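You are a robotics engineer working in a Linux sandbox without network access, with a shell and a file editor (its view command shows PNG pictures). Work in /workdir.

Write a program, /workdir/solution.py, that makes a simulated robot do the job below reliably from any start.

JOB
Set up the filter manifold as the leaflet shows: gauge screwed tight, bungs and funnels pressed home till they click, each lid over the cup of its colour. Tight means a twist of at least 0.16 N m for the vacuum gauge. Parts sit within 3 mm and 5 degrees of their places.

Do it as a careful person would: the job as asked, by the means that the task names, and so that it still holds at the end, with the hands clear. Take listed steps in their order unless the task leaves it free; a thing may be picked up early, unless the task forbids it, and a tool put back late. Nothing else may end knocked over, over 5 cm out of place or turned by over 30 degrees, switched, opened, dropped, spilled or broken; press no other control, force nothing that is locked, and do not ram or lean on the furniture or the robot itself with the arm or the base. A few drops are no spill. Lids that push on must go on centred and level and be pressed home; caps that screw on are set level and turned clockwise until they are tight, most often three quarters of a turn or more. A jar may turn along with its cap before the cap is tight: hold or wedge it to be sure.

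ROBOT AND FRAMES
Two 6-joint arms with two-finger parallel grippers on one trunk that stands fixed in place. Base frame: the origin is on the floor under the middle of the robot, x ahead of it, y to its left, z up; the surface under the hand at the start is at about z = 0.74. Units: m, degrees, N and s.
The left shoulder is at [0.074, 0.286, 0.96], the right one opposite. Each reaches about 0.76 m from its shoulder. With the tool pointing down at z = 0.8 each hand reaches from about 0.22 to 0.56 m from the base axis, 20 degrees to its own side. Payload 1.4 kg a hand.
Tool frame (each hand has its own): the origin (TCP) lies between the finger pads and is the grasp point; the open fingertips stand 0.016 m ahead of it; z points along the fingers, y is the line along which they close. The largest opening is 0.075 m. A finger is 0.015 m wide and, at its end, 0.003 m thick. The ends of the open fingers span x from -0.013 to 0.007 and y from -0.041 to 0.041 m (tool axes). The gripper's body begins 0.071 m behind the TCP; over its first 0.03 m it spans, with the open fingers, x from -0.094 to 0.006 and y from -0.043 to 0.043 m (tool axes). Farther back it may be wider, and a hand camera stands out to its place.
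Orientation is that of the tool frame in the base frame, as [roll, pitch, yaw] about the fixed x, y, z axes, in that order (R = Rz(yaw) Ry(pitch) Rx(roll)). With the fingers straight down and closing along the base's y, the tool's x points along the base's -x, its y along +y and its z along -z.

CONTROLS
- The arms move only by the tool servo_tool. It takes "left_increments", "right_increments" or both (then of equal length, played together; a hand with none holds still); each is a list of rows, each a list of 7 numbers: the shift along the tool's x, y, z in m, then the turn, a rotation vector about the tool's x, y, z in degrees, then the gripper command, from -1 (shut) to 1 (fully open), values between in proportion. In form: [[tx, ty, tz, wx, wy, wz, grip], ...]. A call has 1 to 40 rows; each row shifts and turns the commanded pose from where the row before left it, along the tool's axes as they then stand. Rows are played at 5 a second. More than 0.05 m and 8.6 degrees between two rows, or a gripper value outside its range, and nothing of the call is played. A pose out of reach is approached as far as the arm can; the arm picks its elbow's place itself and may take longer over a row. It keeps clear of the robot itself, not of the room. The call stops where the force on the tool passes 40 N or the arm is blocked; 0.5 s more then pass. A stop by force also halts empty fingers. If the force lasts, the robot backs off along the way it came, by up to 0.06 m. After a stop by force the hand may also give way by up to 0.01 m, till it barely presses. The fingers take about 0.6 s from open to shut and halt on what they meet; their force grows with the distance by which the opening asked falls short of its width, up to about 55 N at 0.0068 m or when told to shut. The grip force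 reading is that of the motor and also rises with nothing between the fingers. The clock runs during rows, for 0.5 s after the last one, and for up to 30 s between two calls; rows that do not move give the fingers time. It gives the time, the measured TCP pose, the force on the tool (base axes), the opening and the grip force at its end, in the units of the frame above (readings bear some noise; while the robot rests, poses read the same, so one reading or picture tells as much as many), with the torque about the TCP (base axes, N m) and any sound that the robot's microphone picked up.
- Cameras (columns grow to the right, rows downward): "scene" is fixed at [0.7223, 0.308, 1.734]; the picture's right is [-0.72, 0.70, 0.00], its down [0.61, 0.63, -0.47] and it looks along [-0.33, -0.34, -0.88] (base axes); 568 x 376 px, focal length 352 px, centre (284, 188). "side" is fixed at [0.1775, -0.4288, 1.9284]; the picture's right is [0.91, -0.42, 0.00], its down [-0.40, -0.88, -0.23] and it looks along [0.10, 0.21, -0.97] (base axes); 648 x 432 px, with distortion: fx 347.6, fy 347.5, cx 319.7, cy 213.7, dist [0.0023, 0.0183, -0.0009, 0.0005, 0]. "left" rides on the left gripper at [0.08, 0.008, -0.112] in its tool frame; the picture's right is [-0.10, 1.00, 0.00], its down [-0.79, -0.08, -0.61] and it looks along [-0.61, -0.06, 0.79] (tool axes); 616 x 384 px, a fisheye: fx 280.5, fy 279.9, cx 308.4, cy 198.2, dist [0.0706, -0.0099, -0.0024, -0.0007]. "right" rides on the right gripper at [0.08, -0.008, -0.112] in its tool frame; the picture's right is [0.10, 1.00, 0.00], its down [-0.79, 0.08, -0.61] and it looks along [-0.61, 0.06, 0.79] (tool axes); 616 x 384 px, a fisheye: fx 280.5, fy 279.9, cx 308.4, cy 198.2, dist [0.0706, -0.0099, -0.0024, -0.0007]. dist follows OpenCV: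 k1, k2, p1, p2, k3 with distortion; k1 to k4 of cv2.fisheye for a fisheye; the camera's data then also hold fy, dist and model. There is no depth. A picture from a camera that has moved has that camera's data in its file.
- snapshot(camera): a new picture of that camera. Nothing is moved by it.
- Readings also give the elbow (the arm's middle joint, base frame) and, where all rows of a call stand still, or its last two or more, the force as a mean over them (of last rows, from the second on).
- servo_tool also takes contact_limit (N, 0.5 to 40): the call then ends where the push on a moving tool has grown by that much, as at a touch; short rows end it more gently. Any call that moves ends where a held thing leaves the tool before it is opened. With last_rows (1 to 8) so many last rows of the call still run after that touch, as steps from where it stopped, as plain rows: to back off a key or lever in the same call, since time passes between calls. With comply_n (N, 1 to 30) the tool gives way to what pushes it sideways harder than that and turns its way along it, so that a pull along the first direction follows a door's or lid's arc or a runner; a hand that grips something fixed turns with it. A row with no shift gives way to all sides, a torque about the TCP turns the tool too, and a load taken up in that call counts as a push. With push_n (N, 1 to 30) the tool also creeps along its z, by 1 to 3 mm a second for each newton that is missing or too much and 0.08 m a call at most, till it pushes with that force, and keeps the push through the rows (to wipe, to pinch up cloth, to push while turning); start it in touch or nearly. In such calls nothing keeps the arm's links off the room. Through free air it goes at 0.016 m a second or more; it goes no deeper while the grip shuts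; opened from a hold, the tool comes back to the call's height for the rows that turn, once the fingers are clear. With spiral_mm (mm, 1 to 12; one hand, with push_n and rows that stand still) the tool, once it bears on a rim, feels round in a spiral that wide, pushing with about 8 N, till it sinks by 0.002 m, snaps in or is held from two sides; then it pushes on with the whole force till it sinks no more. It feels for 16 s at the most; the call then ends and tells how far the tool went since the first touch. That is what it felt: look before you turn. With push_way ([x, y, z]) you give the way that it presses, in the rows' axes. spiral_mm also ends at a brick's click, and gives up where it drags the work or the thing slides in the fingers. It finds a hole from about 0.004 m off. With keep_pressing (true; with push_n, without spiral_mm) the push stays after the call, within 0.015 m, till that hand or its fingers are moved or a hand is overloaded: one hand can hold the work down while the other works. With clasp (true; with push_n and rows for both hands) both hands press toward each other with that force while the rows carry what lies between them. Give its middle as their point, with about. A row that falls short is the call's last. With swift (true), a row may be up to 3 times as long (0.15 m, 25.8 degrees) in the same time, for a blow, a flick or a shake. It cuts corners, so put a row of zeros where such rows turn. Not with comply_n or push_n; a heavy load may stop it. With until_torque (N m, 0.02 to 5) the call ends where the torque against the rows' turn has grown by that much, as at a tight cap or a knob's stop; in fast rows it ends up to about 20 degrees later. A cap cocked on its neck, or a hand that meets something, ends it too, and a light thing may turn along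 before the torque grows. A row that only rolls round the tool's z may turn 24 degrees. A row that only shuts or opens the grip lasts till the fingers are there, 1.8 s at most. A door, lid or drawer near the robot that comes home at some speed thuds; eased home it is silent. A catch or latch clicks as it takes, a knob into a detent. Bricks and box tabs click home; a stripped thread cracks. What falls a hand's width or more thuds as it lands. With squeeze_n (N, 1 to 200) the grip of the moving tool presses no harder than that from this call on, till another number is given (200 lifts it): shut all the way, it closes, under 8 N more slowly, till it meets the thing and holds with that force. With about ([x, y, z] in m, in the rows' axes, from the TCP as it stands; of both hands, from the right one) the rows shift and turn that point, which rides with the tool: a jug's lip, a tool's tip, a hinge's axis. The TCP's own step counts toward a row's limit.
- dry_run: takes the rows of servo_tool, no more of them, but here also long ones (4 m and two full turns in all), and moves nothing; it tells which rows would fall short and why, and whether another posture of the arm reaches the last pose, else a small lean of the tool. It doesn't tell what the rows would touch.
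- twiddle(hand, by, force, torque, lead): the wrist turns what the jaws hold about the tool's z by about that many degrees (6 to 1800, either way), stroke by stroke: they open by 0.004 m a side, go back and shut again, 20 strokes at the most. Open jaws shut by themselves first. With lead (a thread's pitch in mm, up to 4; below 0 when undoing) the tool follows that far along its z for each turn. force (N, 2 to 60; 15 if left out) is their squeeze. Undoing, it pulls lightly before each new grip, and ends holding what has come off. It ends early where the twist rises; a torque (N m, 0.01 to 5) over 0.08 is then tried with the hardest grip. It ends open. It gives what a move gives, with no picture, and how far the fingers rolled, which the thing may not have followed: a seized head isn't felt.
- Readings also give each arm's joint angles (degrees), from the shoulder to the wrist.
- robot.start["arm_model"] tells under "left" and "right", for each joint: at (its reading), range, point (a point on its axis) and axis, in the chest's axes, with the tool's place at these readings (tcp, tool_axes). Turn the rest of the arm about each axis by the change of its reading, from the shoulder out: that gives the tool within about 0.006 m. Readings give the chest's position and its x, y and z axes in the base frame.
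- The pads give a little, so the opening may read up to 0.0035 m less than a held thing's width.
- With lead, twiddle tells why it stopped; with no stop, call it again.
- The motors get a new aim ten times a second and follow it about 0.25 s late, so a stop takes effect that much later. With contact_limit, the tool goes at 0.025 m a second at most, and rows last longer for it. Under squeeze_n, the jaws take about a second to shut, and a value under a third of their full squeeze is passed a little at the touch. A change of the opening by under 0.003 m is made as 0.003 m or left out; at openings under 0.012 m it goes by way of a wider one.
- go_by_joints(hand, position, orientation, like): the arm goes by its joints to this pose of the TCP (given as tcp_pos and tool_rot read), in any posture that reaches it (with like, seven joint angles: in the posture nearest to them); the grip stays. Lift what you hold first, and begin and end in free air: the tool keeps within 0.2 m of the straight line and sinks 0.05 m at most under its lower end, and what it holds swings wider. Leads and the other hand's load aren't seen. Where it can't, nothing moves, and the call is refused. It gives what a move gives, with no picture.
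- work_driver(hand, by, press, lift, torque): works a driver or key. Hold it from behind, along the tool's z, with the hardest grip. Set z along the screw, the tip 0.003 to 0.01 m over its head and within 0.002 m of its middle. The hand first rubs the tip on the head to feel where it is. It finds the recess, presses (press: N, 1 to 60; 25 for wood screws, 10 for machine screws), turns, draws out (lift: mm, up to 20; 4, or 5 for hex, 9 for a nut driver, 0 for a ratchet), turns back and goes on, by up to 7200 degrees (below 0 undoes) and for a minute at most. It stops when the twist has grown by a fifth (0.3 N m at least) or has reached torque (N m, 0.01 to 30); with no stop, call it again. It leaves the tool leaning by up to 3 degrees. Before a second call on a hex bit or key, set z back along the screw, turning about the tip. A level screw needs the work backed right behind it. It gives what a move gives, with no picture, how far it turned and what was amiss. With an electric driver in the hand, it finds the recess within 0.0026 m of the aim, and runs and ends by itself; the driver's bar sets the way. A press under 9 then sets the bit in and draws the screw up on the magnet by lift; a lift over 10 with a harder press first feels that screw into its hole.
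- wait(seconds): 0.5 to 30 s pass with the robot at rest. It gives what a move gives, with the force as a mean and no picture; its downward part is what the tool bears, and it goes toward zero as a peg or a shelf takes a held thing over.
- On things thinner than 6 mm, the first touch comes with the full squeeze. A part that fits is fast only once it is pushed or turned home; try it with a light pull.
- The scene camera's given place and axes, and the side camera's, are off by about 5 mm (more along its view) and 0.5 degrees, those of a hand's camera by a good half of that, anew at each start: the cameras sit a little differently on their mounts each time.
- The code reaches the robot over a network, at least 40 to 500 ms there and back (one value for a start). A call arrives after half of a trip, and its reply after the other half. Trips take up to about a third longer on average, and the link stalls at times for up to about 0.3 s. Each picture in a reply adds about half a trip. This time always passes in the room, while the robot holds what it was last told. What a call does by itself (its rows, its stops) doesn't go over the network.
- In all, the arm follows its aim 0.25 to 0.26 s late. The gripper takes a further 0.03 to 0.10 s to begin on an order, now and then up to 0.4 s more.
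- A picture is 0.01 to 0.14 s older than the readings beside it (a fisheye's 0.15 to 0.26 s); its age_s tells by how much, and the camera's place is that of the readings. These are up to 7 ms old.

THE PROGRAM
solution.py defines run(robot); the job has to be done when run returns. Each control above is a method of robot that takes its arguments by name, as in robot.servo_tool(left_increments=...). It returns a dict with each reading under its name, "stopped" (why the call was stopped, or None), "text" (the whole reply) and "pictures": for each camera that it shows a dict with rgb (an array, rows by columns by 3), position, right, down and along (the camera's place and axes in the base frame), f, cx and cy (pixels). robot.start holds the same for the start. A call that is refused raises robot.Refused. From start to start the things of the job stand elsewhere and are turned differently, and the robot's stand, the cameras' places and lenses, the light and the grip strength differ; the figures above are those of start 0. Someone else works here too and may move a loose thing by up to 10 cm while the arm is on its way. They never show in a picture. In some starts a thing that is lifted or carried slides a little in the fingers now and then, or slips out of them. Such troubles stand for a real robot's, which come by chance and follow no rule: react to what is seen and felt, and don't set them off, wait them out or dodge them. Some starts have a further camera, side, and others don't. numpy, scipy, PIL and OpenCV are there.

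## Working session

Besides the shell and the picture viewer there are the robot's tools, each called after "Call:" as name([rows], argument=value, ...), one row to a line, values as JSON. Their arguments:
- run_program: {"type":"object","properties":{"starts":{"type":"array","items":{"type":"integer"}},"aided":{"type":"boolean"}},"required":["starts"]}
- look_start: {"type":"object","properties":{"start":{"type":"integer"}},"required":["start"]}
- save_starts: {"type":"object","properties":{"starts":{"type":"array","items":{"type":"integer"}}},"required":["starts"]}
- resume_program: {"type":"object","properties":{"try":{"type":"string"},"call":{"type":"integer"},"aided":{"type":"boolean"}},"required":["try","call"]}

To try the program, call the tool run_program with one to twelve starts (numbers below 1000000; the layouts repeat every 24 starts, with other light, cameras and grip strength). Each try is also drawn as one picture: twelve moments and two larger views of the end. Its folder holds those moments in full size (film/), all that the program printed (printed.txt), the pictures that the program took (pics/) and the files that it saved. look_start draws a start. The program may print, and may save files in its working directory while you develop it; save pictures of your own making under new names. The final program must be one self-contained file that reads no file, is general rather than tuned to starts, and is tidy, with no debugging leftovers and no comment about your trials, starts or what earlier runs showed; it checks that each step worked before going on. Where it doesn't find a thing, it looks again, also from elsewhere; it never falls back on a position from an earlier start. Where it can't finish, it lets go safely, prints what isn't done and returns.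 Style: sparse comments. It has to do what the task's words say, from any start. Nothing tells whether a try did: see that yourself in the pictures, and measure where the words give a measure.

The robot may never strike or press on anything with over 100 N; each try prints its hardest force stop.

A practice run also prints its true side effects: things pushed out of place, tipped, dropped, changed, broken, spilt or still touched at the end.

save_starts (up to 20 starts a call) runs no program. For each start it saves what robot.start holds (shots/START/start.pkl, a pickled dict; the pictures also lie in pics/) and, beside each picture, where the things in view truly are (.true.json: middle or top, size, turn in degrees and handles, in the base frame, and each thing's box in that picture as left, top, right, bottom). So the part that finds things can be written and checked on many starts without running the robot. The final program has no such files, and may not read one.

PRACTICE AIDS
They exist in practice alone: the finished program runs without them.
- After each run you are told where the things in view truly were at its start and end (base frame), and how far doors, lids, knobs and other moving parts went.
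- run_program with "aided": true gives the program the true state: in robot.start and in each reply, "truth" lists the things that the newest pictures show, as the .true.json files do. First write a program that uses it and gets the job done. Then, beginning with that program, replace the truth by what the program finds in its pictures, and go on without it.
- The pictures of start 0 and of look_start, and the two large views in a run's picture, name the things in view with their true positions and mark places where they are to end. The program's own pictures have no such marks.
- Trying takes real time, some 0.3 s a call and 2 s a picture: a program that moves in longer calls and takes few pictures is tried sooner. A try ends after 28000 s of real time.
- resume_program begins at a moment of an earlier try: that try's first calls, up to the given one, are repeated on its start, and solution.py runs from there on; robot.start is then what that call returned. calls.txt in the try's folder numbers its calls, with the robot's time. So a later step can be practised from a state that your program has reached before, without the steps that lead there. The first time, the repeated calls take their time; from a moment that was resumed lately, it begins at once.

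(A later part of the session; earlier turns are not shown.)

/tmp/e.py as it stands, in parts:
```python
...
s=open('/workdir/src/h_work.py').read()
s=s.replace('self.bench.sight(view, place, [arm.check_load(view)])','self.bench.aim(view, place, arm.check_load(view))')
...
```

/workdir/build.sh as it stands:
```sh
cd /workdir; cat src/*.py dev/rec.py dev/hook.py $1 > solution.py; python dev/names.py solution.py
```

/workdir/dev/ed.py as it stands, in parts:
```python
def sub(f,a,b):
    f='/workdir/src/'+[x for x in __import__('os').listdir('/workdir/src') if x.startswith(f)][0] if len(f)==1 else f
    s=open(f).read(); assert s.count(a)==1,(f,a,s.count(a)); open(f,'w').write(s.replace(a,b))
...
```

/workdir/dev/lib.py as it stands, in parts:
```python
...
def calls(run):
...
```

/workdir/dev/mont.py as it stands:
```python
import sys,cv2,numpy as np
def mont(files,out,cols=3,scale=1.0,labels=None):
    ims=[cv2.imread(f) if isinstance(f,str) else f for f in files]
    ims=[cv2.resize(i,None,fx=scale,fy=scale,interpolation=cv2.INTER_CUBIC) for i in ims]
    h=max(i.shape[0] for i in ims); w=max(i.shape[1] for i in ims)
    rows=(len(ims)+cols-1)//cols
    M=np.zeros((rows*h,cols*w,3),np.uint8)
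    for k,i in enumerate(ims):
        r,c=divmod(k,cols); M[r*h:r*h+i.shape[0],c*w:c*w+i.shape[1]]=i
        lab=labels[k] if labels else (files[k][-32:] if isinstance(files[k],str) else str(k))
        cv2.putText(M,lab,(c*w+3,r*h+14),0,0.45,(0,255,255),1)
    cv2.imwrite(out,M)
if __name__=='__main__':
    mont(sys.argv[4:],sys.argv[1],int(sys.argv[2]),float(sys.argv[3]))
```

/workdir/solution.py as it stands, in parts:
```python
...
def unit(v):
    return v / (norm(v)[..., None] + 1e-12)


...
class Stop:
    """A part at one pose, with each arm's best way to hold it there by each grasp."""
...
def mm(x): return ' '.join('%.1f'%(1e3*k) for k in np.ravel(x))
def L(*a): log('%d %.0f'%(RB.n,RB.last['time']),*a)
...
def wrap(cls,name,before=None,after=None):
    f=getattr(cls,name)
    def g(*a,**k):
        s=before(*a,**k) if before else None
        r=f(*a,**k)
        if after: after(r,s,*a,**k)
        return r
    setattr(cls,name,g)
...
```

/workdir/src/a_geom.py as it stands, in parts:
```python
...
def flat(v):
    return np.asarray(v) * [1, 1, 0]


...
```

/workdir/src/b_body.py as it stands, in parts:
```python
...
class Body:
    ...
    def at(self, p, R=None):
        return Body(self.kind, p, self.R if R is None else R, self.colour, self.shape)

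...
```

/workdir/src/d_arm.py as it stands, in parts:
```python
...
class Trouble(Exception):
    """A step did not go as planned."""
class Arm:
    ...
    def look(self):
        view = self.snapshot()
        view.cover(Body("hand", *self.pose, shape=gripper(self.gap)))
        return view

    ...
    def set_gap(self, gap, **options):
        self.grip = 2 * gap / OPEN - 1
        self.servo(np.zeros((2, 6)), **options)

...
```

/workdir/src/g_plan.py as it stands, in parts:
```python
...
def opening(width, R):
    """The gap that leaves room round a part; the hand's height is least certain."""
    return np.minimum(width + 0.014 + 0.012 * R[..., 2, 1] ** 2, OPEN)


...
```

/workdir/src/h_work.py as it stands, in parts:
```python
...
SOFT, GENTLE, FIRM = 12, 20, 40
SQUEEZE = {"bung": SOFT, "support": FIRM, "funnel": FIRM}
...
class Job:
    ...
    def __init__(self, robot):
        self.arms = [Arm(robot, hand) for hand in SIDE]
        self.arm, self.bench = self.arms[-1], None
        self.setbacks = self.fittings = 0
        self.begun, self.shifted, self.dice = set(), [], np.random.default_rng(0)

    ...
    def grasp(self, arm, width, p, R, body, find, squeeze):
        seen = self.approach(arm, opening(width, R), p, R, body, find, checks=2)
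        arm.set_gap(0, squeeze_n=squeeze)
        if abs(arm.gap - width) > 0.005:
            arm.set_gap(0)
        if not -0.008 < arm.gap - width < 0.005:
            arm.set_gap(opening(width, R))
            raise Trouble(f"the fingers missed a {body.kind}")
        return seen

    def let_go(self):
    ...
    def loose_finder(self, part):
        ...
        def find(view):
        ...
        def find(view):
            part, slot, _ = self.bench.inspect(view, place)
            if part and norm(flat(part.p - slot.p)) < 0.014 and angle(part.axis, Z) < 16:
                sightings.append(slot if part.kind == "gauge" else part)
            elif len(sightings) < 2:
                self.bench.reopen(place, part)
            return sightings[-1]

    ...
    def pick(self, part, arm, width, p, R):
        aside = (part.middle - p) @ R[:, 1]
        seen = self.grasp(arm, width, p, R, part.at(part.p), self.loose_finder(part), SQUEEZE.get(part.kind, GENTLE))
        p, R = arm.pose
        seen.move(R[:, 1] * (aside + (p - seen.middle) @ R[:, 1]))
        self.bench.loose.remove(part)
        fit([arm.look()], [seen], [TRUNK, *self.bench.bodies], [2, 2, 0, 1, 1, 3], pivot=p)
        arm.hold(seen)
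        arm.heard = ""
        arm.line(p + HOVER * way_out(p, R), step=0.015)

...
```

```bash
cd /workdir/dev && cat fits.py see.py; cat hook.py; ls -la ../runs/036_start137 | grep -v fit_; cat mkr.sh; cat rec.py
```

```text
import cv2,numpy as np,sys,glob
ims=[]
for spec in sys.argv[1:]:
    run,ns=spec.split(':')
    for n in ns.split(','):
        im=cv2.imread(glob.glob(f'/workdir/runs/{run}/fit_{int(n):03d}_*.jpg')[0]); cv2.putText(im,run[9:]+' '+n,(5,25),0,.8,(0,255,255),2); ims.append(im)
while len(ims)%3: ims.append(0*ims[0])
m=np.vstack([np.hstack(ims[i:i+3]) for i in range(0,len(ims),3)]); s=1650/m.shape[1]
cv2.imwrite('/workdir/view/b.png',cv2.resize(m,None,fx=s,fy=s,interpolation=cv2.INTER_AREA))
from lib import *
ims=[];labs=[]
for spec in sys.argv[3:]:
    run,ns=spec.split(':'); C=calls(run)
    for n in map(int,ns.split(',')):
        while C[n][0]!='snapshot': n+=1
        ims.append(pic(C[n])['rgb'][::-1,::-1,::-1].copy()); labs.append(str(n))
mont(ims,'../view/a.png',int(sys.argv[1]),float(sys.argv[2]),labs)


# dev hooks
import traceback, os
cv2.setNumThreads(1)
RB=None; JOB=None
def mm(x): return ' '.join('%.1f'%(1e3*k) for k in np.ravel(x))
def L(*a): log('%d %.0f'%(RB.n,RB.last['time']),*a)
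def tr(kind,p):
    T=[t for t in RB.truth or [] if kind in t['name'] and (kind=='lid' or 'lid' not in t['name'])]
    t=min(T,key=lambda t:norm(t['centre']-p),default=None)
    return t if t and (kind=='manifold' or norm(t['centre']-p)<.04) else None
def rel(b):
    """true minus believed place of b, relative to the manifold, in the frame along/across the view"""
    t,m,M=tr(b.kind,b.middle),tr('manifold',b.p),JOB.bench.manifold
    if not(t and m): return ''
    e=M.R@(turn(2,m['yaw']).T@np.subtract(t['centre'],m['centre'])-(b.middle-M.middle)@M.R); p,R=JOB.arm.pose
    return 'ERR '+mm(e@turn(2,heading(b.p-p-R@JOB.arm.mount[0])))+' tilt %s'%t['tilt']
def show(view,bodies,tag):
    im=cv2.resize(view.rgb[...,::-1],None,fx=2,fy=2,interpolation=cv2.INTER_CUBIC)
    for b in bodies:
        for u in Outline(view,[b],without(bodies,b)).pixels: cv2.circle(im,tuple(((u*2+.5)*16).round().astype(int).tolist()),14,(255,0,255),-1,cv2.LINE_AA,4)
    cv2.imwrite('fit_%03d_%s.jpg'%(RB.n,tag),im[20:660,300:940][::-1,::-1])
def wrap(cls,name,before=None,after=None):
    f=getattr(cls,name)
    def g(*a,**k):
        s=before(*a,**k) if before else None
        r=f(*a,**k)
        if after: after(r,s,*a,**k)
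        return r
    setattr(cls,name,g)
def state(a): p,R=a.pose; return 'p %s F %s M %s gap %.1f %s'%(mm(p),a.reply[a.hand+'_ft_force'],a.reply[a.hand+'_moment'],a.gap*1e3,a.reply.get('heard') or '')
def desc(b): return '%s %s at %s tilt %.0f'%(b.colour or '',b.kind,mm(b.middle),angle(b.axis,Z))
def hd(s,c): a,w,p,R=s.hold(c); q=a.ik(p,R)[0]; return 'pitch %.0f roll %.0f cost %.1f'%(angle(R[:,2],-Z),q[5],s.costs.flat[c])
def a_choose(c,s,j,costs):
    if getattr(j,'pend',None): a,b,place=j.pend; j.pend=None; b_carry(j,a,b,place,c)
wrap(Job,'choose',None,a_choose)
def b_carry(j,a,b,place,c): L('CARRY',a.hold(c)[0].hand,desc(a.body),hd(a,c),'->',place or desc(b.body),hd(b,c),'grip',GRIPS[a.body.kind][c%a.costs.shape[1]//60],'cpu %.0f'%_time.process_time())
wrap(Job,'carry',lambda j,a,b,place=None:setattr(j,'pend',(a,b,place)))
wrap(Job,'drag',lambda j,b,*a:(L('DRAG',desc(b),mm(a[-1])),setattr(RB,'task',(RB.n,b.kind,b.middle,None))))
wrap(Job,'withdraw',lambda j:j.arm.held is None and L('  withdraw',state(j.arm)))
wrap(Trouble,'__init__',lambda s,m:L('TROUBLE',m,state(JOB.arm)))
wrap(Job,'survey',None,lambda r,s,j:(L('SURVEY',r.missing(),'q %.2f'%r.manifold.quality,[b.kind for b in r.fixed]),pickle.dump(([(a.errors,a.mount,a.white) for a in j.arms]),open('cal.pkl','wb'))))
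wrap(Job,'search',lambda j:(L('SEARCH',j.bench.missing()),list(j.bench.loose))[1],lambda r,s,j:L(' found',*[desc(b) for b in without(j.bench.loose,*s)],j.bench.missing()))
wrap(Bench,'refit',None,lambda r,s,B,w,b:((sys._getframe(2).f_code.co_name=='find' or r.quality<.4) and L('  refit',b.kind,mm(r.middle-b.middle),'q %.2f'%r.quality),r.quality<.4 and show(w,[r],'refit')))
def rel2(b,sl,pl):
    t,m,M=tr(b.kind,b.middle),tr('manifold',b.p),JOB.bench.manifold
    if m: RB.tm=m
    m=RB.__dict__.get('tm')
    if not(t and m): return ''
    e=M.R@(turn(2,m['yaw']).T@np.subtract(t['centre'],m['centre'])-(JOB.bench.slot(*pl).middle-M.middle)@M.R)-(b.middle-sl.middle); p,R=JOB.arm.pose
    return 'ERR '+mm(e@turn(2,heading(b.p-p-R@JOB.arm.mount[0])))+' tilt %s'%t['tilt']
def a_sight(r,s,B,w,pl,cov):
    RB.slot=r
    if cov: L('  sight',mm(r.p-s),'q %.2f'%r.quality,rel2(cov[0],r,pl)); show(w,[b.at(b.p+r.p-B.slot(*pl).p) for b in B.assembly]+cov,'sight')
wrap(Bench,'sight',lambda B,w,pl,c:B.slot(*pl).p,a_sight)
wrap(Arm,'check_load',lambda a,w:a.load,lambda r,s,a,w:norm(r.p-s.p)>1e-6 and L('  SLID',mm((r.middle-s.middle)@a.pose[1]),'turn %.1f'%angle(r.axis,s.axis)))
wrap(Arm,'press',None,lambda r,s,a,f,t:L('  press',f,state(a),'above '+mm(a.load.p[2]-RB.slot.p[2]) if a.held and 'slot' in RB.__dict__ else ''))
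wrap(Arm,'settle',lambda *a:RB.n,lambda r,s,a,p,R,w=.0008:norm((a.pose[0]-p)*[1,1,.6])>w and L('  settle',RB.n-s,'left',mm(a.pose[0]-p)))
wrap(Job,'grasp',None,lambda r,s,j,*a:L('  shut',state(j.arm)))
def a_servo(r,s,a,rows,**k):
    if 'until_torque' in k: L('  stroke',r,'q6 %.0f'%a.joints[5],state(a))
    if 'reach' in a.reply['text']: L('  REACH',[l for l in a.reply['text'].splitlines() if 'reach' in l][0][-110:],a.read_joints().round())
    if a.reply.get('heard') and 'push_n' not in k: L('  HEARD',a.reply['heard'])
wrap(Arm,'servo',None,a_servo)
def a_inspect(r,s,B,w,pl):
    b,sl,ok=r; b=b or sl.at(sl.p); L(' INSPECT' if sys._getframe(2).f_code.co_name=='secure' else '  inspect',pl,ok,mm((b.middle-sl.middle)@turn(2,heading(b.p-w.p))),'tilt %.1f q %.2f'%(angle(b.axis,Z),b.quality),'true',rel2(sl,sl,pl)); show(w,[b],'inspect')
wrap(Bench,'inspect',None,a_inspect)
import sys
LOOKS_F=open('looks.pkl','wb')
def a_look(w,s,a):
    B=JOB.bench; d=lambda b:b and (b.kind,b.p.copy(),b.R.copy(),b.colour)
    pickle.dump(dict(n=RB.n,by=sys._getframe(2).f_code.co_name,hand=a.hand,pose=a.pose,gap=a.gap,held=d(a.held),manifold=d(B.manifold),loose=[d(b) for b in B.loose],seated=list(B.seated),done=list(B.done),task=getattr(RB,'__dict__').get('task')),LOOKS_F); LOOKS_F.flush()
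wrap(Arm,'look',None,a_look)
wrap(Job,'carry',lambda j,a,b,place=None:setattr(RB,'task',(RB.n,a.body.kind,a.body.middle,place)))
wrap(Job,'secure',lambda j,place:setattr(RB,'task',(RB.n,place[0],None,place)))
wrap(Job,'survey',None,lambda r,s,j:pickle.dump(([(b.kind,b.p,b.R,b.shape.__dict__) for b in r.fixed],r.area),open('fixed.pkl','wb')))
RUN=run
def run(robot):
    global RB
    RB=Rec(robot); wrap(Job,'__init__',lambda j,r:globals().update(JOB=j))
    try: RUN(RB); L('DONE cpu %.0f'%_time.process_time(),JOB.undone())
    except Exception: L('FAILED',traceback.format_exc()); print('failed')
wrap(Bench,'sight',None,lambda r,s,*a:setattr(RB,'sp',r.p.copy()))
wrap(Bench,'aim',None,lambda r,s,*a:norm(r.p-RB.sp)>0 and L('  disc aim',mm(r.p-RB.sp)))
total 9416
drwxr-xr-x   2 agent agent    4096 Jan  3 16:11 .
drwxr-xr-x 157 agent agent    4096 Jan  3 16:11 ..
-rw-r--r--   1 agent agent    1002 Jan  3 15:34 cal.pkl
-rw-r--r--   1 agent agent 1288449 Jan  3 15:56 calls.pkl
-rw-r--r--   1 agent agent   15351 Jan  1  1970 calls.txt
-rw-r--r--   1 agent agent 1478705 Jan  1  1970 film.png
-rw-r--r--   1 agent agent   21595 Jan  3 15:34 fixed.pkl
-rw-r--r--   1 agent agent   26334 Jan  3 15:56 log.txt
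-rw-r--r--   1 agent agent  312157 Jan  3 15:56 looks.pkl
-rw-r--r--   1 agent agent       0 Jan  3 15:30 printed.txt
-rw-r--r--   1 agent agent  106105 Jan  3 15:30 solution.py
# mkr.sh RUN call until_done
cat /workdir/dev/resume.py > /workdir/dev/r1.py
cat >> /workdir/dev/r1.py <<F
def run(robot):
    j=resumed(robot,'$1',$2); j.begun={k for k,i in j.bench.done}
    for _ in range(${4:-8}):
        try: j.step(j.undone()[0][0])
        except Trouble:
            j.setbacks+=1
            with contextlib.suppress(Trouble): j.let_go()
        if len(j.bench.done)>=$3: break
    L('DONE',j.undone())
F
sh /workdir/build.sh dev/r1.py


import pickle, time as _time
LOG=open('log.txt','w'); v=np.array
np.set_printoptions(precision=4,suppress=True,linewidth=200)
def log(*a): print(*a,file=LOG,flush=True)
class Rec:
    def __init__(s,robot): s.r=robot;s.Refused=robot.Refused;s.start=s.last=robot.start;s.n=0;s.f=open('calls.pkl','wb');s.truth=robot.start.get('truth');s.put('start',{},robot.start)
    def put(s,n,k,r):
        r=dict(r); r['pictures']={c:{a:b for a,b in p.items() if a!='rgb'} for c,p in (r.get('pictures') or {}).items()}
        pickle.dump((n,k,r),s.f); s.f.flush()
    def __getattr__(s,n):
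        def f(**k):
            s.n+=1
            r=getattr(s.r,n)(**k)
            if 'time' in r: s.last=r
            if n=='snapshot': s.truth=r.get('truth')
            s.put(n,k,r)
            return r
        return f
```

```bash
cd /workdir && cat src/f_detect.py
```

```text
# ---------------------------------------------------------------- finding things

CELL = 0.004
BENCH = np.stack(np.meshgrid(np.arange(0.1, 0.9, CELL), np.arange(-1.0, 0.5, CELL), [TABLE]), -1)[:, :, 0]
IN_REACH = np.minimum(*(norm(flat(BENCH - shoulder(hand))) for hand in SIDE)) < 0.8
KIT = {("gauge", None): 1, ("bung", None): 3, ("support", None): 3, ("disc", None): 3, ("funnel", None): 3,
       **{("lid", colour): 1 for colour in COLOURS}}
# The paint that gives each kind away, with that paint's height and radius.
LOOKS = {"gauge": ("dial", 0.032, 0.024), "bung": ("brown", 0.02, 0.018), "support": ("cream", 0.04, 0.024),
         "disc": ("speckled", 0.009, 0.018), "funnel": ("amber", 0.035, 0.028), "lid": (None, 0.012, 0.026),
         "rack": ("slate", 0.025, 0.06)}
# The tilts at which each kind can rest, and how readily each is believed.
RESTS = {"gauge": {0: 1, 180: 0.9, 51: 0.9, 90: 0.8}, "bung": {0: 1, 180: 0.95, 71: 0.9, 90: 0.9},
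         "support": {0: 1, 58: 0.9, 180: 0.8, 90: 0.8, 116: 0.8}, "disc": {0: 1, 90: 0.65},
         "funnel": {90: 1, 0: 1, 180: 0.9}, "lid": {0: 1, 138: 0.9, 180: 0.85}}
# In the leaflet's order: the height of each part's foot when it is home, when it has surely entered,
# and when it first meets its seat (mm).
SEATS = {"gauge": (58, 63.5, 70), "bung": (64, 73, 80), "support": (68, 83, 92), "disc": (119, 127, 124),
         "funnel": (116.5, 120.5, 124), "lid": (184, 187.7, 191.5)}
PLACES = [(kind, index) for kind in SEATS for index in range(1 if kind == "gauge" else 3)]


def without(bodies, *left_out):
    return [body for body in bodies if body not in left_out]


def around(bodies, point, reach):
    return [body for body in bodies if norm(body.middle - point) < body.shape.size + reach]


def visible(view, points, covers):
    seen = view.shows(points)
    for cover in covers:
        seen[seen] = ~cover.hides(points[seen], view.p, -0.0004)
    return seen


def best_views(views, body, others, count):
    """The nearest views that show most of a body."""
    worth = np.array([visible(view, body.corners[::5], others).mean() ** 2 / norm(view.p - body.middle)
                      for view in views])
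    return [views[i] for i in np.argsort(-worth)[:count] if worth[i] > 0.4 * worth.max()]


def paint_map(views, paint, height, radius):
    """For each cell of the bench, how much of this paint the views show round it at that height."""
    points = BENCH + height * Z
    total, weight = np.zeros((2, *BENCH.shape[:2]), np.float32)
    for view in views:
        steepness = (view.p[2] - points[..., 2]) / norm(points - view.p) - 0.3
        window = np.ix_(*(np.nonzero(np.any(steepness > 0, axis))[0] for axis in (1, 0)))
        share = view.shows(points[window]) * np.maximum(steepness[window], 0) ** 3
        total[window] += share * view.painted(paint, points[window])
        weight[window] += share
    inner, outer = (cv2.GaussianBlur(total / (weight + 0.001), (0, 0), k * radius / CELL) for k in (0.65, 1.6))
    return (inner - 1.2 * outer) * IN_REACH * weight / (weight + 0.02)


def peaks(values, count):
    tops = np.argwhere((values == cv2.dilate(values, np.ones((9, 9), np.uint8))) & (values > 0.03))
    return [BENCH[i, j] for i, j in sorted(tops, key=lambda top: -values[tuple(top)])[:count]]


def resting(kind, spot, tilt=0, yaw=0, colour=None):
    """A body on the table with its middle over the spot."""
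    shape, R = SHAPES[kind], turn(2, yaw) @ turn(1, tilt)
    return Body(kind, flat(spot - R @ shape.middle) + (TABLE - np.min(shape.corners @ R[2])) * Z, R, colour)


def leaning(body):
    return [body] + [body.tilted(turn(2, yaw)[:, 0], 27 if yaw % 60 else 13) for yaw in range(0, 360, 30)]


def paint_share(views, body, others):
    shares = []
    for paint, points in body.shape.paints.items():
        points = body.p + points @ body.R.T
        hits = [hit for view in views
                for hit in view.painted(paint or body.colour, points[visible(view, points, [body, *others])])]
        if len(hits) > 3:
            shares.append(np.mean(hits))
    return np.sqrt(np.mean(shares) * np.min(shares)) if shares else 0.0


def rate(views, body, others):
    """How sure it is that the body is there, from 0 to 1."""
    edges = slide(views, [body], others, np.zeros((1, 3)))
    shown = max((len(o.points) / o.possible for o in outlines(views, [body], others)), default=0)
    return edges * min(1.0, 0.1 + 1.2 * paint_share(views, body, others)) * min(1.0, shown / 0.8)


def likeliest(views, guesses, others, reach, spread=ON_TABLE):
    """The guess that, once fitted, agrees best with the views."""
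    for body in guesses:
        body.quality = slide(views[:2], [body], others, grid(reach, max(0.002, reach / 13)))
        body.quality *= 0.1 + paint_share(views[:2], body, others)
    guesses = sorted(guesses, key=lambda body: -body.quality)[:3]
    for body in guesses:
        fit(views, [body], others, spread)
        body.quality = rate(views, body, others)
    return max(guesses, key=lambda body: body.quality)


def identify(views, kind, spot, colour, others, tilts, spread):
    """The likeliest pose of a part near the spot, among these tilts."""
    others = around(others, spot, 0.2)
    views, best = best_views(views, resting(kind, spot), others, 3), None
    for tilt in tilts:
        belief = RESTS[kind][tilt]
        guesses = [resting(kind, spot, tilt, yaw, colour) for yaw in range(0, 360, 15 if tilt % 180 else 360)]
        body = likeliest(views, guesses, others, 0.012 + 0.45 * SHAPES[kind].size, spread)
        body.quality *= belief
        if best is None or body.quality > best.quality:
            best = body
        if best.quality > 0.55:
            break
    return best


def clashes(body, others):
    return any(norm(body.middle - other.middle) < 0.027 or other.distance(body.middle) < 0.004
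               or other.distance(body.corners).min() < -0.009 for other in others)


def detect(views, kind, colour, others, count, tilts, spread=ON_TABLE):
    paint, height, radius = LOOKS[kind]
    spots = [spot for spot in peaks(paint_map(views, paint or colour, height, radius), 40)
             if all(body.distance(spot + height * Z) > 0 and norm(flat(body.middle - spot)) > 0.02 for body in others)]
    return [identify(views, kind, spot, colour, others, tilts, spread) for spot in spots[:count]]


def find_manifold(views):
    red, green, blue = (peaks(paint_map(views, colour, 0.058, 0.018), 8) for colour in COLOURS)
    guesses = [Body("manifold", spot - CUPS[1] / 1000 * unit(way), turn(2, heading(way) + slack))
               for spot in green for way in [b - spot for b in blue] + [spot - r for r in red]
               if abs(norm(way) - 0.09) < 0.025 for slack in (-6, -3, 0, 3, 6)]
    guesses = [likeliest(best_views(views, body, (), 4), [body], (), 0.016) for body in guesses]
    return max((body for body in guesses if body.quality > 0.7 * LIKELY), key=lambda body: body.quality, default=None)


def find_rack(views, others):
    spots = [spot for spot in peaks(paint_map(views, *LOOKS["rack"]), 12)
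             if all(other.distance(spot) > 0.04 for other in others)][:5]
    racks = [likeliest(best_views(views, resting("rack", spot), others, 4),
                       [resting("rack", spot, 0, yaw) for yaw in range(0, 180, 6)], others, 0.03) for spot in spots]
    return sorted((rack for rack in racks if rack.quality > 0.7 * LIKELY), key=lambda rack: -rack.quality)[:1]


def find_obstacles(landmarks):
    """The leaflet as a wedge, and a post under each other high landmark."""
    marks = landmarks[(landmarks[:, 2] > TABLE + 0.062) & (norm(flat(landmarks)) < 1.2)]
    trios = marks[np.random.default_rng(0).integers(len(marks), size=(200, 3))]
    normals = unit(np.cross(trios[:, 1] - trios[:, 0], trios[:, 2] - trios[:, 0]))
    level = (np.abs(np.einsum("kni,ki->kn", marks - trios[:, :1], normals)) < 0.008) & (norm(normals) > 0.5)[:, None]
    sheet = marks[level[level.sum(1).argmax()]]
    middle = sheet.mean(0)
    normal = np.linalg.svd(sheet - middle)[2][2]
    along = unit(np.cross(normal, Z))
    up = np.cross(along, normal) / np.cross(along, normal)[2]
    spans = np.sort((sheet - middle) @ along)
    spans = max(np.split(spans, np.nonzero(np.diff(spans) > 0.12)[0] + 1), key=len)
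    face = np.array([middle + s * along + (z - middle[2]) * up
                     for s in (spans.min() - 0.025, spans.max() + 0.025) for z in (TABLE, sheet[:, 2].max() + 0.02)])
    wedge = Shape(blocks=[1000 * np.vstack([face, flat(face + 0.2 * up) + TABLE * Z])])
    leaflet = Body("leaflet", np.zeros(3), np.eye(3), shape=wedge)
    posts = marks[(leaflet.distance(marks) > 0.12) & (marks[:, 2] > TABLE + 0.095)]
    return [leaflet] + [Body("post", top, np.eye(3), shape=POST) for top in posts]


POST = Shape(tubes=[(0, 0, 35, -300, 20)])


class Bench:
    """What is known of the things on the bench."""

    def __init__(self, views, landmarks, manifold):
        self.fixed = find_obstacles(landmarks)
        self.manifold, self.astray = manifold, False
        self.loose, self.doubted, self.seated, self.done = [], [], [], []
        self.fixed += find_rack(views, self.bodies)
        self.find_missing(views)
        self.area = ConvexHull([body.middle[:2] for body in self.loose] + list(self.manifold.corners[:, :2]))

    @property
    def assembly(self):
        return [self.manifold] + [self.slot(*place) for place in self.seated]

    @property
    def bodies(self):
        return self.fixed + self.assembly + self.loose

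    @property
    def obstacles(self):
        return self.bodies + [self.slot(*place) for place in self.unsure_places()]

    def slot(self, kind, index):
        """A part of this kind at its place."""
        spot = np.array([PORT if kind == "gauge" else CUPS[index], 0, SEATS[kind][0]]) / 1000
        colour = COLOURS[index] if kind == "lid" else None
        return Body(kind, self.manifold.p + self.manifold.R @ spot, self.manifold.R, colour)

    def open_places(self, kind):
        return [place for place in PLACES if place[0] == kind and place not in self.seated]

    def missing(self):
        known = [(body.kind, body.colour) for body in self.bodies]
        return {name: count - known.count(name) for name, count in KIT.items() if known.count(name) < count}

    def unsure_places(self):
        """The places that are due next and whose part is missing, so that it may be sitting there."""
        due = next((kind for kind, index in PLACES if (kind, index) not in self.done), None)
        return [place for place in self.open_places(due) if (due, self.slot(*place).colour) in self.missing()]

    def find_missing(self, views, faintest=LIKELY):
        """Adds what the views show of the missing parts: first in their usual poses, then in any."""
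        for usual, least in ((True, CERTAIN), (False, faintest)):
            found = []
            for (kind, colour), count in self.missing().items():
                tilts = list(RESTS[kind])[:1 if usual else None]
                found += detect(views, kind, colour, self.bodies, count + (7 if kind == "gauge" else 3), tilts)
            for body in sorted(found, key=lambda body: -body.quality):
                if body.quality > least and (body.kind, body.colour) in self.missing():
                    taken = self.bodies + [other for other in self.doubted if other.kind == body.kind]
                    self.loose += [] if clashes(body, taken) else [body]

    def forget(self, part):
        """Counts a part as missing; if it was never certain, the next search passes over its spot."""
        self.loose.remove(part)
        self.doubted += [part] if 0 < part.quality < CERTAIN else []

    def refit(self, view, part):
        """A loose part as the view shows it."""
        others = [TRUNK, *around(without(self.bodies, part), part.middle, 0.2)]
        tilt = 0 if part.corners[:, 2].min() < TABLE + 0.015 else 3
        return locate(view, [part], others, 0.015, [5, 5, 3, tilt, tilt, 10])

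    def shown(self, view, part):
        """The share of a part's outline that the view should show."""
        outline = Outline(view, [part], [TRUNK, *without(self.bodies, part)])
        return len(outline.points) / outline.possible

    def review(self, view):
        """Forgets the loose parts that the view should show but doesn't, and returns them."""
        gone = [part for part in around(self.loose, view.p, 0.3)
                if self.shown(view, part) > 0.9 and self.refit(view, part).quality < AGREEING]
        self.loose = without(self.loose, *gone)
        return gone

    def occupied(self, view, place):
        """Whether the view shows a part at a place; a funnel is see-through, so its outline may have to do."""
        slot, others = self.slot(*place), self.neighbours(place)
        if norm(view.p - slot.middle) > 0.35:
            return False
        part = locate(view, leaning(slot), others, 0.02, [5, 5, 5, 4, 4, 0])
        if part.kind == "funnel" and part.quality > 0.78 and norm(part.p - slot.p) < 0.007:
            return self.shown(view, part) > 0.25
        return part.quality > CERTAIN and rate([view], part, others) > LIKELY

    def find_again(self, views):
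        """Looks for what has gone missing, on the table and at the places that are due next."""
        manifold = self.astray and len(views) > 1 and find_manifold(views)
        if manifold:
            self.manifold, self.astray = manifold, False
        for place in [] if self.astray else PLACES:
            if place in self.unsure_places() and self.occupied(views[-1], place):
                self.seated.append(place)
        if len(views) > 1:
            self.find_missing(views)

    def sight(self, view, place, covers):
        """A part at its place, as the view shows the manifold and what sits on it."""
        slot, manifold = self.slot(*place), self.manifold.at(self.manifold.p)
        parts = {other: self.slot(*other) for other in without(self.seated, place) if other[0] != "disc"}
        covers = covers + self.loose + [self.slot(*other) for other in without(self.seated, *parts)]
        whole = [manifold, *parts.values()]
        quality = fit([view], whole, covers, [3, 3, 2, 0.15, 0.15, 0.7], pivot=slot.p,
                      shifts=across(view, slot.p, 0.016, DEPTHS))
        self.astray = quality < AGREEING
        if self.astray:
            raise Trouble("the manifold is not where it was")
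        slot.move(manifold.p - self.manifold.p, manifold.R @ self.manifold.R.T, self.manifold.p)
        if quality > 0.6 and len(Outline(view, [manifold], covers + whole[1:]).points) > 100:
            self.manifold = manifold.at(flat(manifold.p) + TABLE * Z, turn(2, heading(manifold.R[:, 0])))
        # Supports sit in their bungs with some play.
        stack = [parts[other] for other in parts if other[1] == place[1] and other[0] in ("support", "funnel")]
        if stack:
            seat = (slot.p - stack[0].p) @ stack[0].R
            if fit([view], stack, covers + without(whole, *stack), [1, 1, 0.3, 0.7, 0.7, 0], pivot=slot.p) > AGREEING:
                slot.p = stack[0].p + stack[0].R @ seat
        slot.quality = quality
        return slot

    def aim(self, view, place, load):
        """Where a held part has to go; looking down a funnel, the disc is what shows best."""
        slot = self.sight(view, place, [load])
        if load.kind == "funnel" and angle(view.p - slot.p, Z) < 25:
            lift = (SEATS["disc"][0] - SEATS["funnel"][0]) / 1000 * Z
            disc = Body("disc", slot.p + lift, slot.R)
            if fit([view], [disc], [load], [3, 3, 0.3, 0, 0, 0], shifts=grid(0.007, 0.001)) > CERTAIN:
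                slot.p = disc.p - lift
        return slot

    def neighbours(self, place):
        return self.fixed + self.loose + [self.manifold] + [self.slot(*other) for other in without(self.seated, place)]

    def clear_of(self, place):
        """All bodies except a part that sits askew at this place."""
        return without(self.bodies, *around(self.loose, self.slot(*place).middle, 0))

    def inspect(self, view, place):
        """What the view shows at a place: the part or None, how it ought to sit, and whether it does."""
        slot, others = self.sight(view, place, []), self.neighbours(place)
        if slot.kind == "disc":
            share = paint_share([view], slot, others)
            return slot if share > 0.3 else None, slot, share > 0.88
        part = locate(view, [slot], others, 0.012, [3, 3, 3, 3, 3, 0])
        if part.quality < 0.6:
            part = locate(view, leaning(slot), others, 0.015, [5, 5, 5, 4, 4, 0])
        if part.quality < (CERTAIN if paint_share([view], part, others) > 0.2 else 0.7):
            return None, slot, False
        off = part.middle - slot.middle
        aside = norm(np.cross(off, unit(slot.middle - view.p)))
        return part, slot, aside < 0.0035 and norm(off) < 0.011 and angle(part.axis, slot.axis) < 8

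    def reopen(self, place, part):
        """Counts a place as empty again, and a part that sits askew there as loose."""
        self.seated, self.done = without(self.seated, place), without(self.done, place)
        self.loose += [part] if part else []
        raise Trouble(f"a {place[0]} " + ("sits askew" if part else "is not at its place"))
```

```bash
cd /workdir/dev && cat resume.py ed.py lib.py && python - <<'E'
from ed import *
sub('h',"""            arm.set_gap(opening(width, R))
            raise Trouble(f"the fingers missed a {body.kind}")""","""            arm.set_gap(opening(width, R))
            # Fingers that shut beside a round part's middle push it on, which shows the way that they were off.
            self.lead = 0.25 * flat(find(arm.look()).middle - seen.middle) + self.lead / 2
            raise Trouble(f"the fingers missed a {body.kind}")""")
sub('h',"""        aside = (part.middle - p) @ R[:, 1]
        seen = self.grasp(arm, width, p, R, part.at(part.p), self.loose_finder(part), SQUEEZE.get(part.kind, GENTLE))
        p, R = arm.pose
""","""        aside, squeeze = (part.middle - p) @ R[:, 1], SQUEEZE.get(part.kind, GENTLE)
        p = p + self.lead - R[:, 1] * (self.lead @ R[:, 1])
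        seen = self.grasp(arm, width, p, R, part.at(part.p), self.loose_finder(part), squeeze)
        (p, R), self.lead = arm.pose, np.zeros(3)
""")
sub('h',"""        self.setbacks = self.fittings = 0
        self.begun""","""        self.setbacks, self.fittings, self.lead = 0, 0, np.zeros(3)
        self.begun""")
E
sed -n 365,378p ../runs/036_start137/calls.txt
```

```text
def resumed(robot,name,n):
    global RB,JOB
    RB=Rec(robot); d='/workdir/runs/%s/'%name; j=JOB=Job(RB)
    for a,k in zip(j.arms,pickle.load(open(d+'cal.pkl','rb'))): a.errors,a.mount,a.white=k
    f=open(d+'looks.pkl','rb')
    while True:
        try: l=pickle.load(f)
        except EOFError: break
        if l['n']<=n: K=l
    B=j.bench=Bench.__new__(Bench); F,B.area=pickle.load(open(d+'fixed.pkl','rb')); B.fixed=[]
    for kind,p,R,sh in F: S=Shape.__new__(Shape); S.__dict__=sh; B.fixed.append(Body(kind,p,R,shape=S))
    B.manifold=Body(*K['manifold']); B.loose=[Body(*b) for b in K['loose']]; B.seated,B.done=list(K['seated']),list(K['done']); B.doubted=[]; B.astray=False
    j.arm=[a for a in j.arms if a.hand==K['hand']][0]; j.arm.held=K['held'] and Body(*K['held'])
    for x in ('cal.pkl','fixed.pkl'): open(x,'wb').write(open(d+x,'rb').read())
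    return j
def sub(f,a,b):
    f='/workdir/src/'+[x for x in __import__('os').listdir('/workdir/src') if x.startswith(f)][0] if len(f)==1 else f
    s=open(f).read(); assert s.count(a)==1,(f,a,s.count(a)); open(f,'w').write(s.replace(a,b))
def between(f,a,b,new):
    f='/workdir/src/'+[x for x in __import__('os').listdir('/workdir/src') if x.startswith(f)][0] if len(f)==1 else f
    s=open(f).read(); assert s.count(a)==1,(f,a,s.count(a)); i=s.index(a); j=s.index(b,i+1) if b else len(s); open(f,'w').write(s[:i]+new+s[j:])
import glob,sys,pickle,time,os
sys.path.insert(0,'/workdir/dev')
from mont import mont
for _f in sorted(glob.glob('/workdir/src/*.py')): exec(compile(open(_f).read(),_f,'exec'))
np.set_printoptions(precision=4,suppress=True,linewidth=200)
def draw(view,bodies,others=(),size=400,pad=12,pts=None):
    o=Outline(view,bodies,others); u=o.pixels if len(o.pixels) else view.project(np.array([b.middle for b in bodies]))
    lo=u.min(0)-pad; hi=u.max(0)+pad; c=(lo+hi)/2; w=max((hi-lo).max(),40); s=size/w
    M=np.array([[s,0,size/2-s*c[0]],[0,s,size/2-s*c[1]]]); im=cv2.warpAffine(view.rgb,M,(size,size),flags=cv2.INTER_CUBIC)[...,::-1].copy()
    if len(o.pixels):
        off,wt=o.match(1.5)
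        for p,f,k in zip(o.pixels,off,wt): cv2.circle(im,tuple(((M@[*p,1])*16).round().astype(int).tolist()),18,(0,255,0) if abs(f)<.8 and k>.15 else (255,0,255),-1,cv2.LINE_AA,4)
    return im[::-1,::-1].copy() if view.fisheye else im
def calls(run):
    out=[]; f=open(f'/workdir/runs/{run}/calls.pkl','rb')
    while True:
        try: out.append(pickle.load(f))
        except EOFError: break
    files=sorted((x for x in glob.glob(f'/workdir/runs/{run}/pics/*.png') if not os.path.basename(x).startswith('000')),key=lambda x:int(os.path.basename(x).split('_')[0]))
    snaps=[c for c in out if c[0]=='snapshot']
    for c,x in zip(snaps,files): c[2]['pictures'][c[1]['camera']]['file']=x
    return out
def pic(c):
    p=dict(c[2]['pictures'][c[1]['camera']]); p['rgb']=cv2.imread(p['file'])[...,::-1].copy(); return p
def survey(run,n=20):
    C=calls(run); snaps=[c for c in C if c[0]=='snapshot']; it=iter(snaps)
    rb=type('R',(),dict(start=C[0][2],snapshot=lambda s,camera:{'pictures':{camera:pic(next(it))}}))()
    arms={h:Arm(rb,h) for h in SIDE}; views=[]; last=C[0][2]
    for c in C[3:]:
        if c[0]=='snapshot':
            a=arms[c[1]['camera']]; a.reply=last; views.append(a.view_of(pic(c)))
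            if len(views)==n: break
        else: last=c[2]
    for a in arms.values(): a.find_mount([v for v in views if v.arm is a]); a.reply=last
    T={}
    for c in [C[0]]+snaps[:n+2]:
        for t in c[2].get('truth') or []:
            if not any(k[0]==t['name'] and norm(np.subtract(k[1],t['centre']))<.01 for k in T): T[t['name'],tuple(t['centre'])]=t
    return list(arms.values()),views,list(T.values())
def views_of(run,cal='009_start0'):
    C=calls(run); snaps=[c for c in C if c[0]=='snapshot']; it=iter(snaps)
    rb=type('R',(),dict(start=C[0][2],snapshot=lambda s,camera:{'pictures':{camera:pic(next(it))}}))()
    arms={h:Arm(rb,h) for h in SIDE}; K=pickle.load(open(f'/workdir/dev/cal_{cal}.pkl','rb'))[0]; V={}; last=C[0][2]
    for a in arms.values(): a.errors,a.mount,a.white=K[a.hand]
    for n,c in enumerate(C):
        if c[0]=='snapshot':
            a=arms[c[1]['camera']]; a.reply=last; w=V[n]=a.view_of(pic(c)); w.cover(Body("hand",*a.pose,shape=gripper(a.gap))); w.tcp=a.pose
        elif 'time' in c[2]: last=c[2]
    return V
import json
def things(s):
    T={}
    for f in glob.glob(f'/workdir/shots/{s}/pics/*.true.json'):
        for t in json.load(open(f))['things']: T[(t['name'],tuple(t.get('centre',t.get('top'))))]=t
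    return [T[k] for k in sorted(T)]
def run_of(s): return '0%d_start%d'%(15+s//12,24+s)
def calibrated(s):
    arms,views,T=survey(run_of(s),21); K,plays,marks=pickle.load(open(f'/workdir/dev/cal/{s}.pkl','rb'))
    for a in arms: a.errors,a.mount,a.white=K[a.hand]
    for w,p in zip(views,plays): w.play=p; w.arm.place_view(w)
    return arms,views,marks
def kind_of(t): return [k for k in ('lid','manifold','gauge','bung','support','disc','funnel') if k in t['name']][0]
365 623.3 s servo_tool
366 623.5 s snapshot
367 625.6 s servo_tool
368 625.7 s snapshot
369 628.3 s servo_tool
370 628.5 s snapshot
371 630.7 s servo_tool
372 630.9 s snapshot
373 632.6 s servo_tool
374 632.8 s snapshot
375 636.4 s servo_tool
376 637.5 s servo_tool
377 639.4 s servo_tool
378 640.7 s servo_tool
```

```bash
cd /workdir/dev && sh mkr.sh 036_start137 368 10 10
```

```text
undefined: []
attrs? ['suppress']
unused: []
long: []
```

Call:
resume_program(try="036_start137", call=368, aided=true)

```text
start 137: the program ran to its end; ended at 681 s after 42 calls; force stops 0; side effects: none; picture: runs/037_start137/film.png
truly, at the start (base frame, m): vacuum manifold middle [0.469, -0.118, 0.78], turned -90.0 degrees; filter support middle [0.469, -0.54, 0.768], turned 81.0 degrees; porous disc middle [0.716, -0.479, 0.745], turned 119.0 degrees; red funnel lid middle [0.404, 0.21, 0.754], turned -89.0 degrees; filter support middle [0.58, -0.093, 0.768], turned 41.0 degrees; porous disc middle [0.362, -0.505, 0.745], turned 123.0 degrees; green funnel lid middle [0.351, -0.078, 0.754], turned 40.0 degrees; filter support middle [0.45, -0.406, 0.768], turned -121.0 degrees; porous disc middle [0.721, -0.347, 0.745], turned 26.0 degrees; blue funnel lid middle [0.672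, 0.276, 0.754], turned 19.0 degrees; rubber bung middle [0.389, 0.125, 0.754], turned 146.0 degrees; filter funnel middle [0.581, 0.058, 0.768], turned -77.0 degrees; rubber bung middle [0.328, 0.2, 0.754], turned -74.0 degrees; filter funnel middle [0.571, 0.173, 0.768], turned 66.0 degrees; rubber bung middle [0.309, 0.288, 0.754], turned -158.0 degrees; filter funnel middle [0.521, 0.296, 0.768], turned -142.0 degrees
truly, at the end (base frame, m): vacuum manifold middle [0.47, -0.118, 0.78], turned -90.0 degrees; filter support middle [0.47, -0.168, 0.836], turned 141.0 degrees; porous disc middle [0.47, -0.078, 0.864], turned 157.0 degrees; red funnel lid middle [0.404, 0.21, 0.754], turned -89.0 degrees; filter support middle [0.47, 0.012, 0.836], turned 52.0 degrees; porous disc middle [0.47, -0.168, 0.864], turned 172.0 degrees; green funnel lid middle [0.351, -0.078, 0.754], turned 40.0 degrees; filter support middle [0.47, -0.078, 0.836], turned -85.0 degrees; porous disc middle [0.47, 0.012, 0.864], turned 82.0 degrees; blue funnel lid middle [0.672, 0.276, 0.754], turned 19.0 degrees; rubber bung middle [0.469, 0.012, 0.818], turned 138.0 degrees; filter funnel middle [0.581, 0.058, 0.768], turned -77.0 degrees; rubber bung middle [0.47, -0.078, 0.818], turned -111.0 degrees; filter funnel middle [0.571, 0.173, 0.768], turned 66.0 degrees; rubber bung middle [0.47, -0.168, 0.818], turned 146.0 degrees; filter funnel middle [0.521, 0.296, 0.768], turned -142.0 degrees
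```

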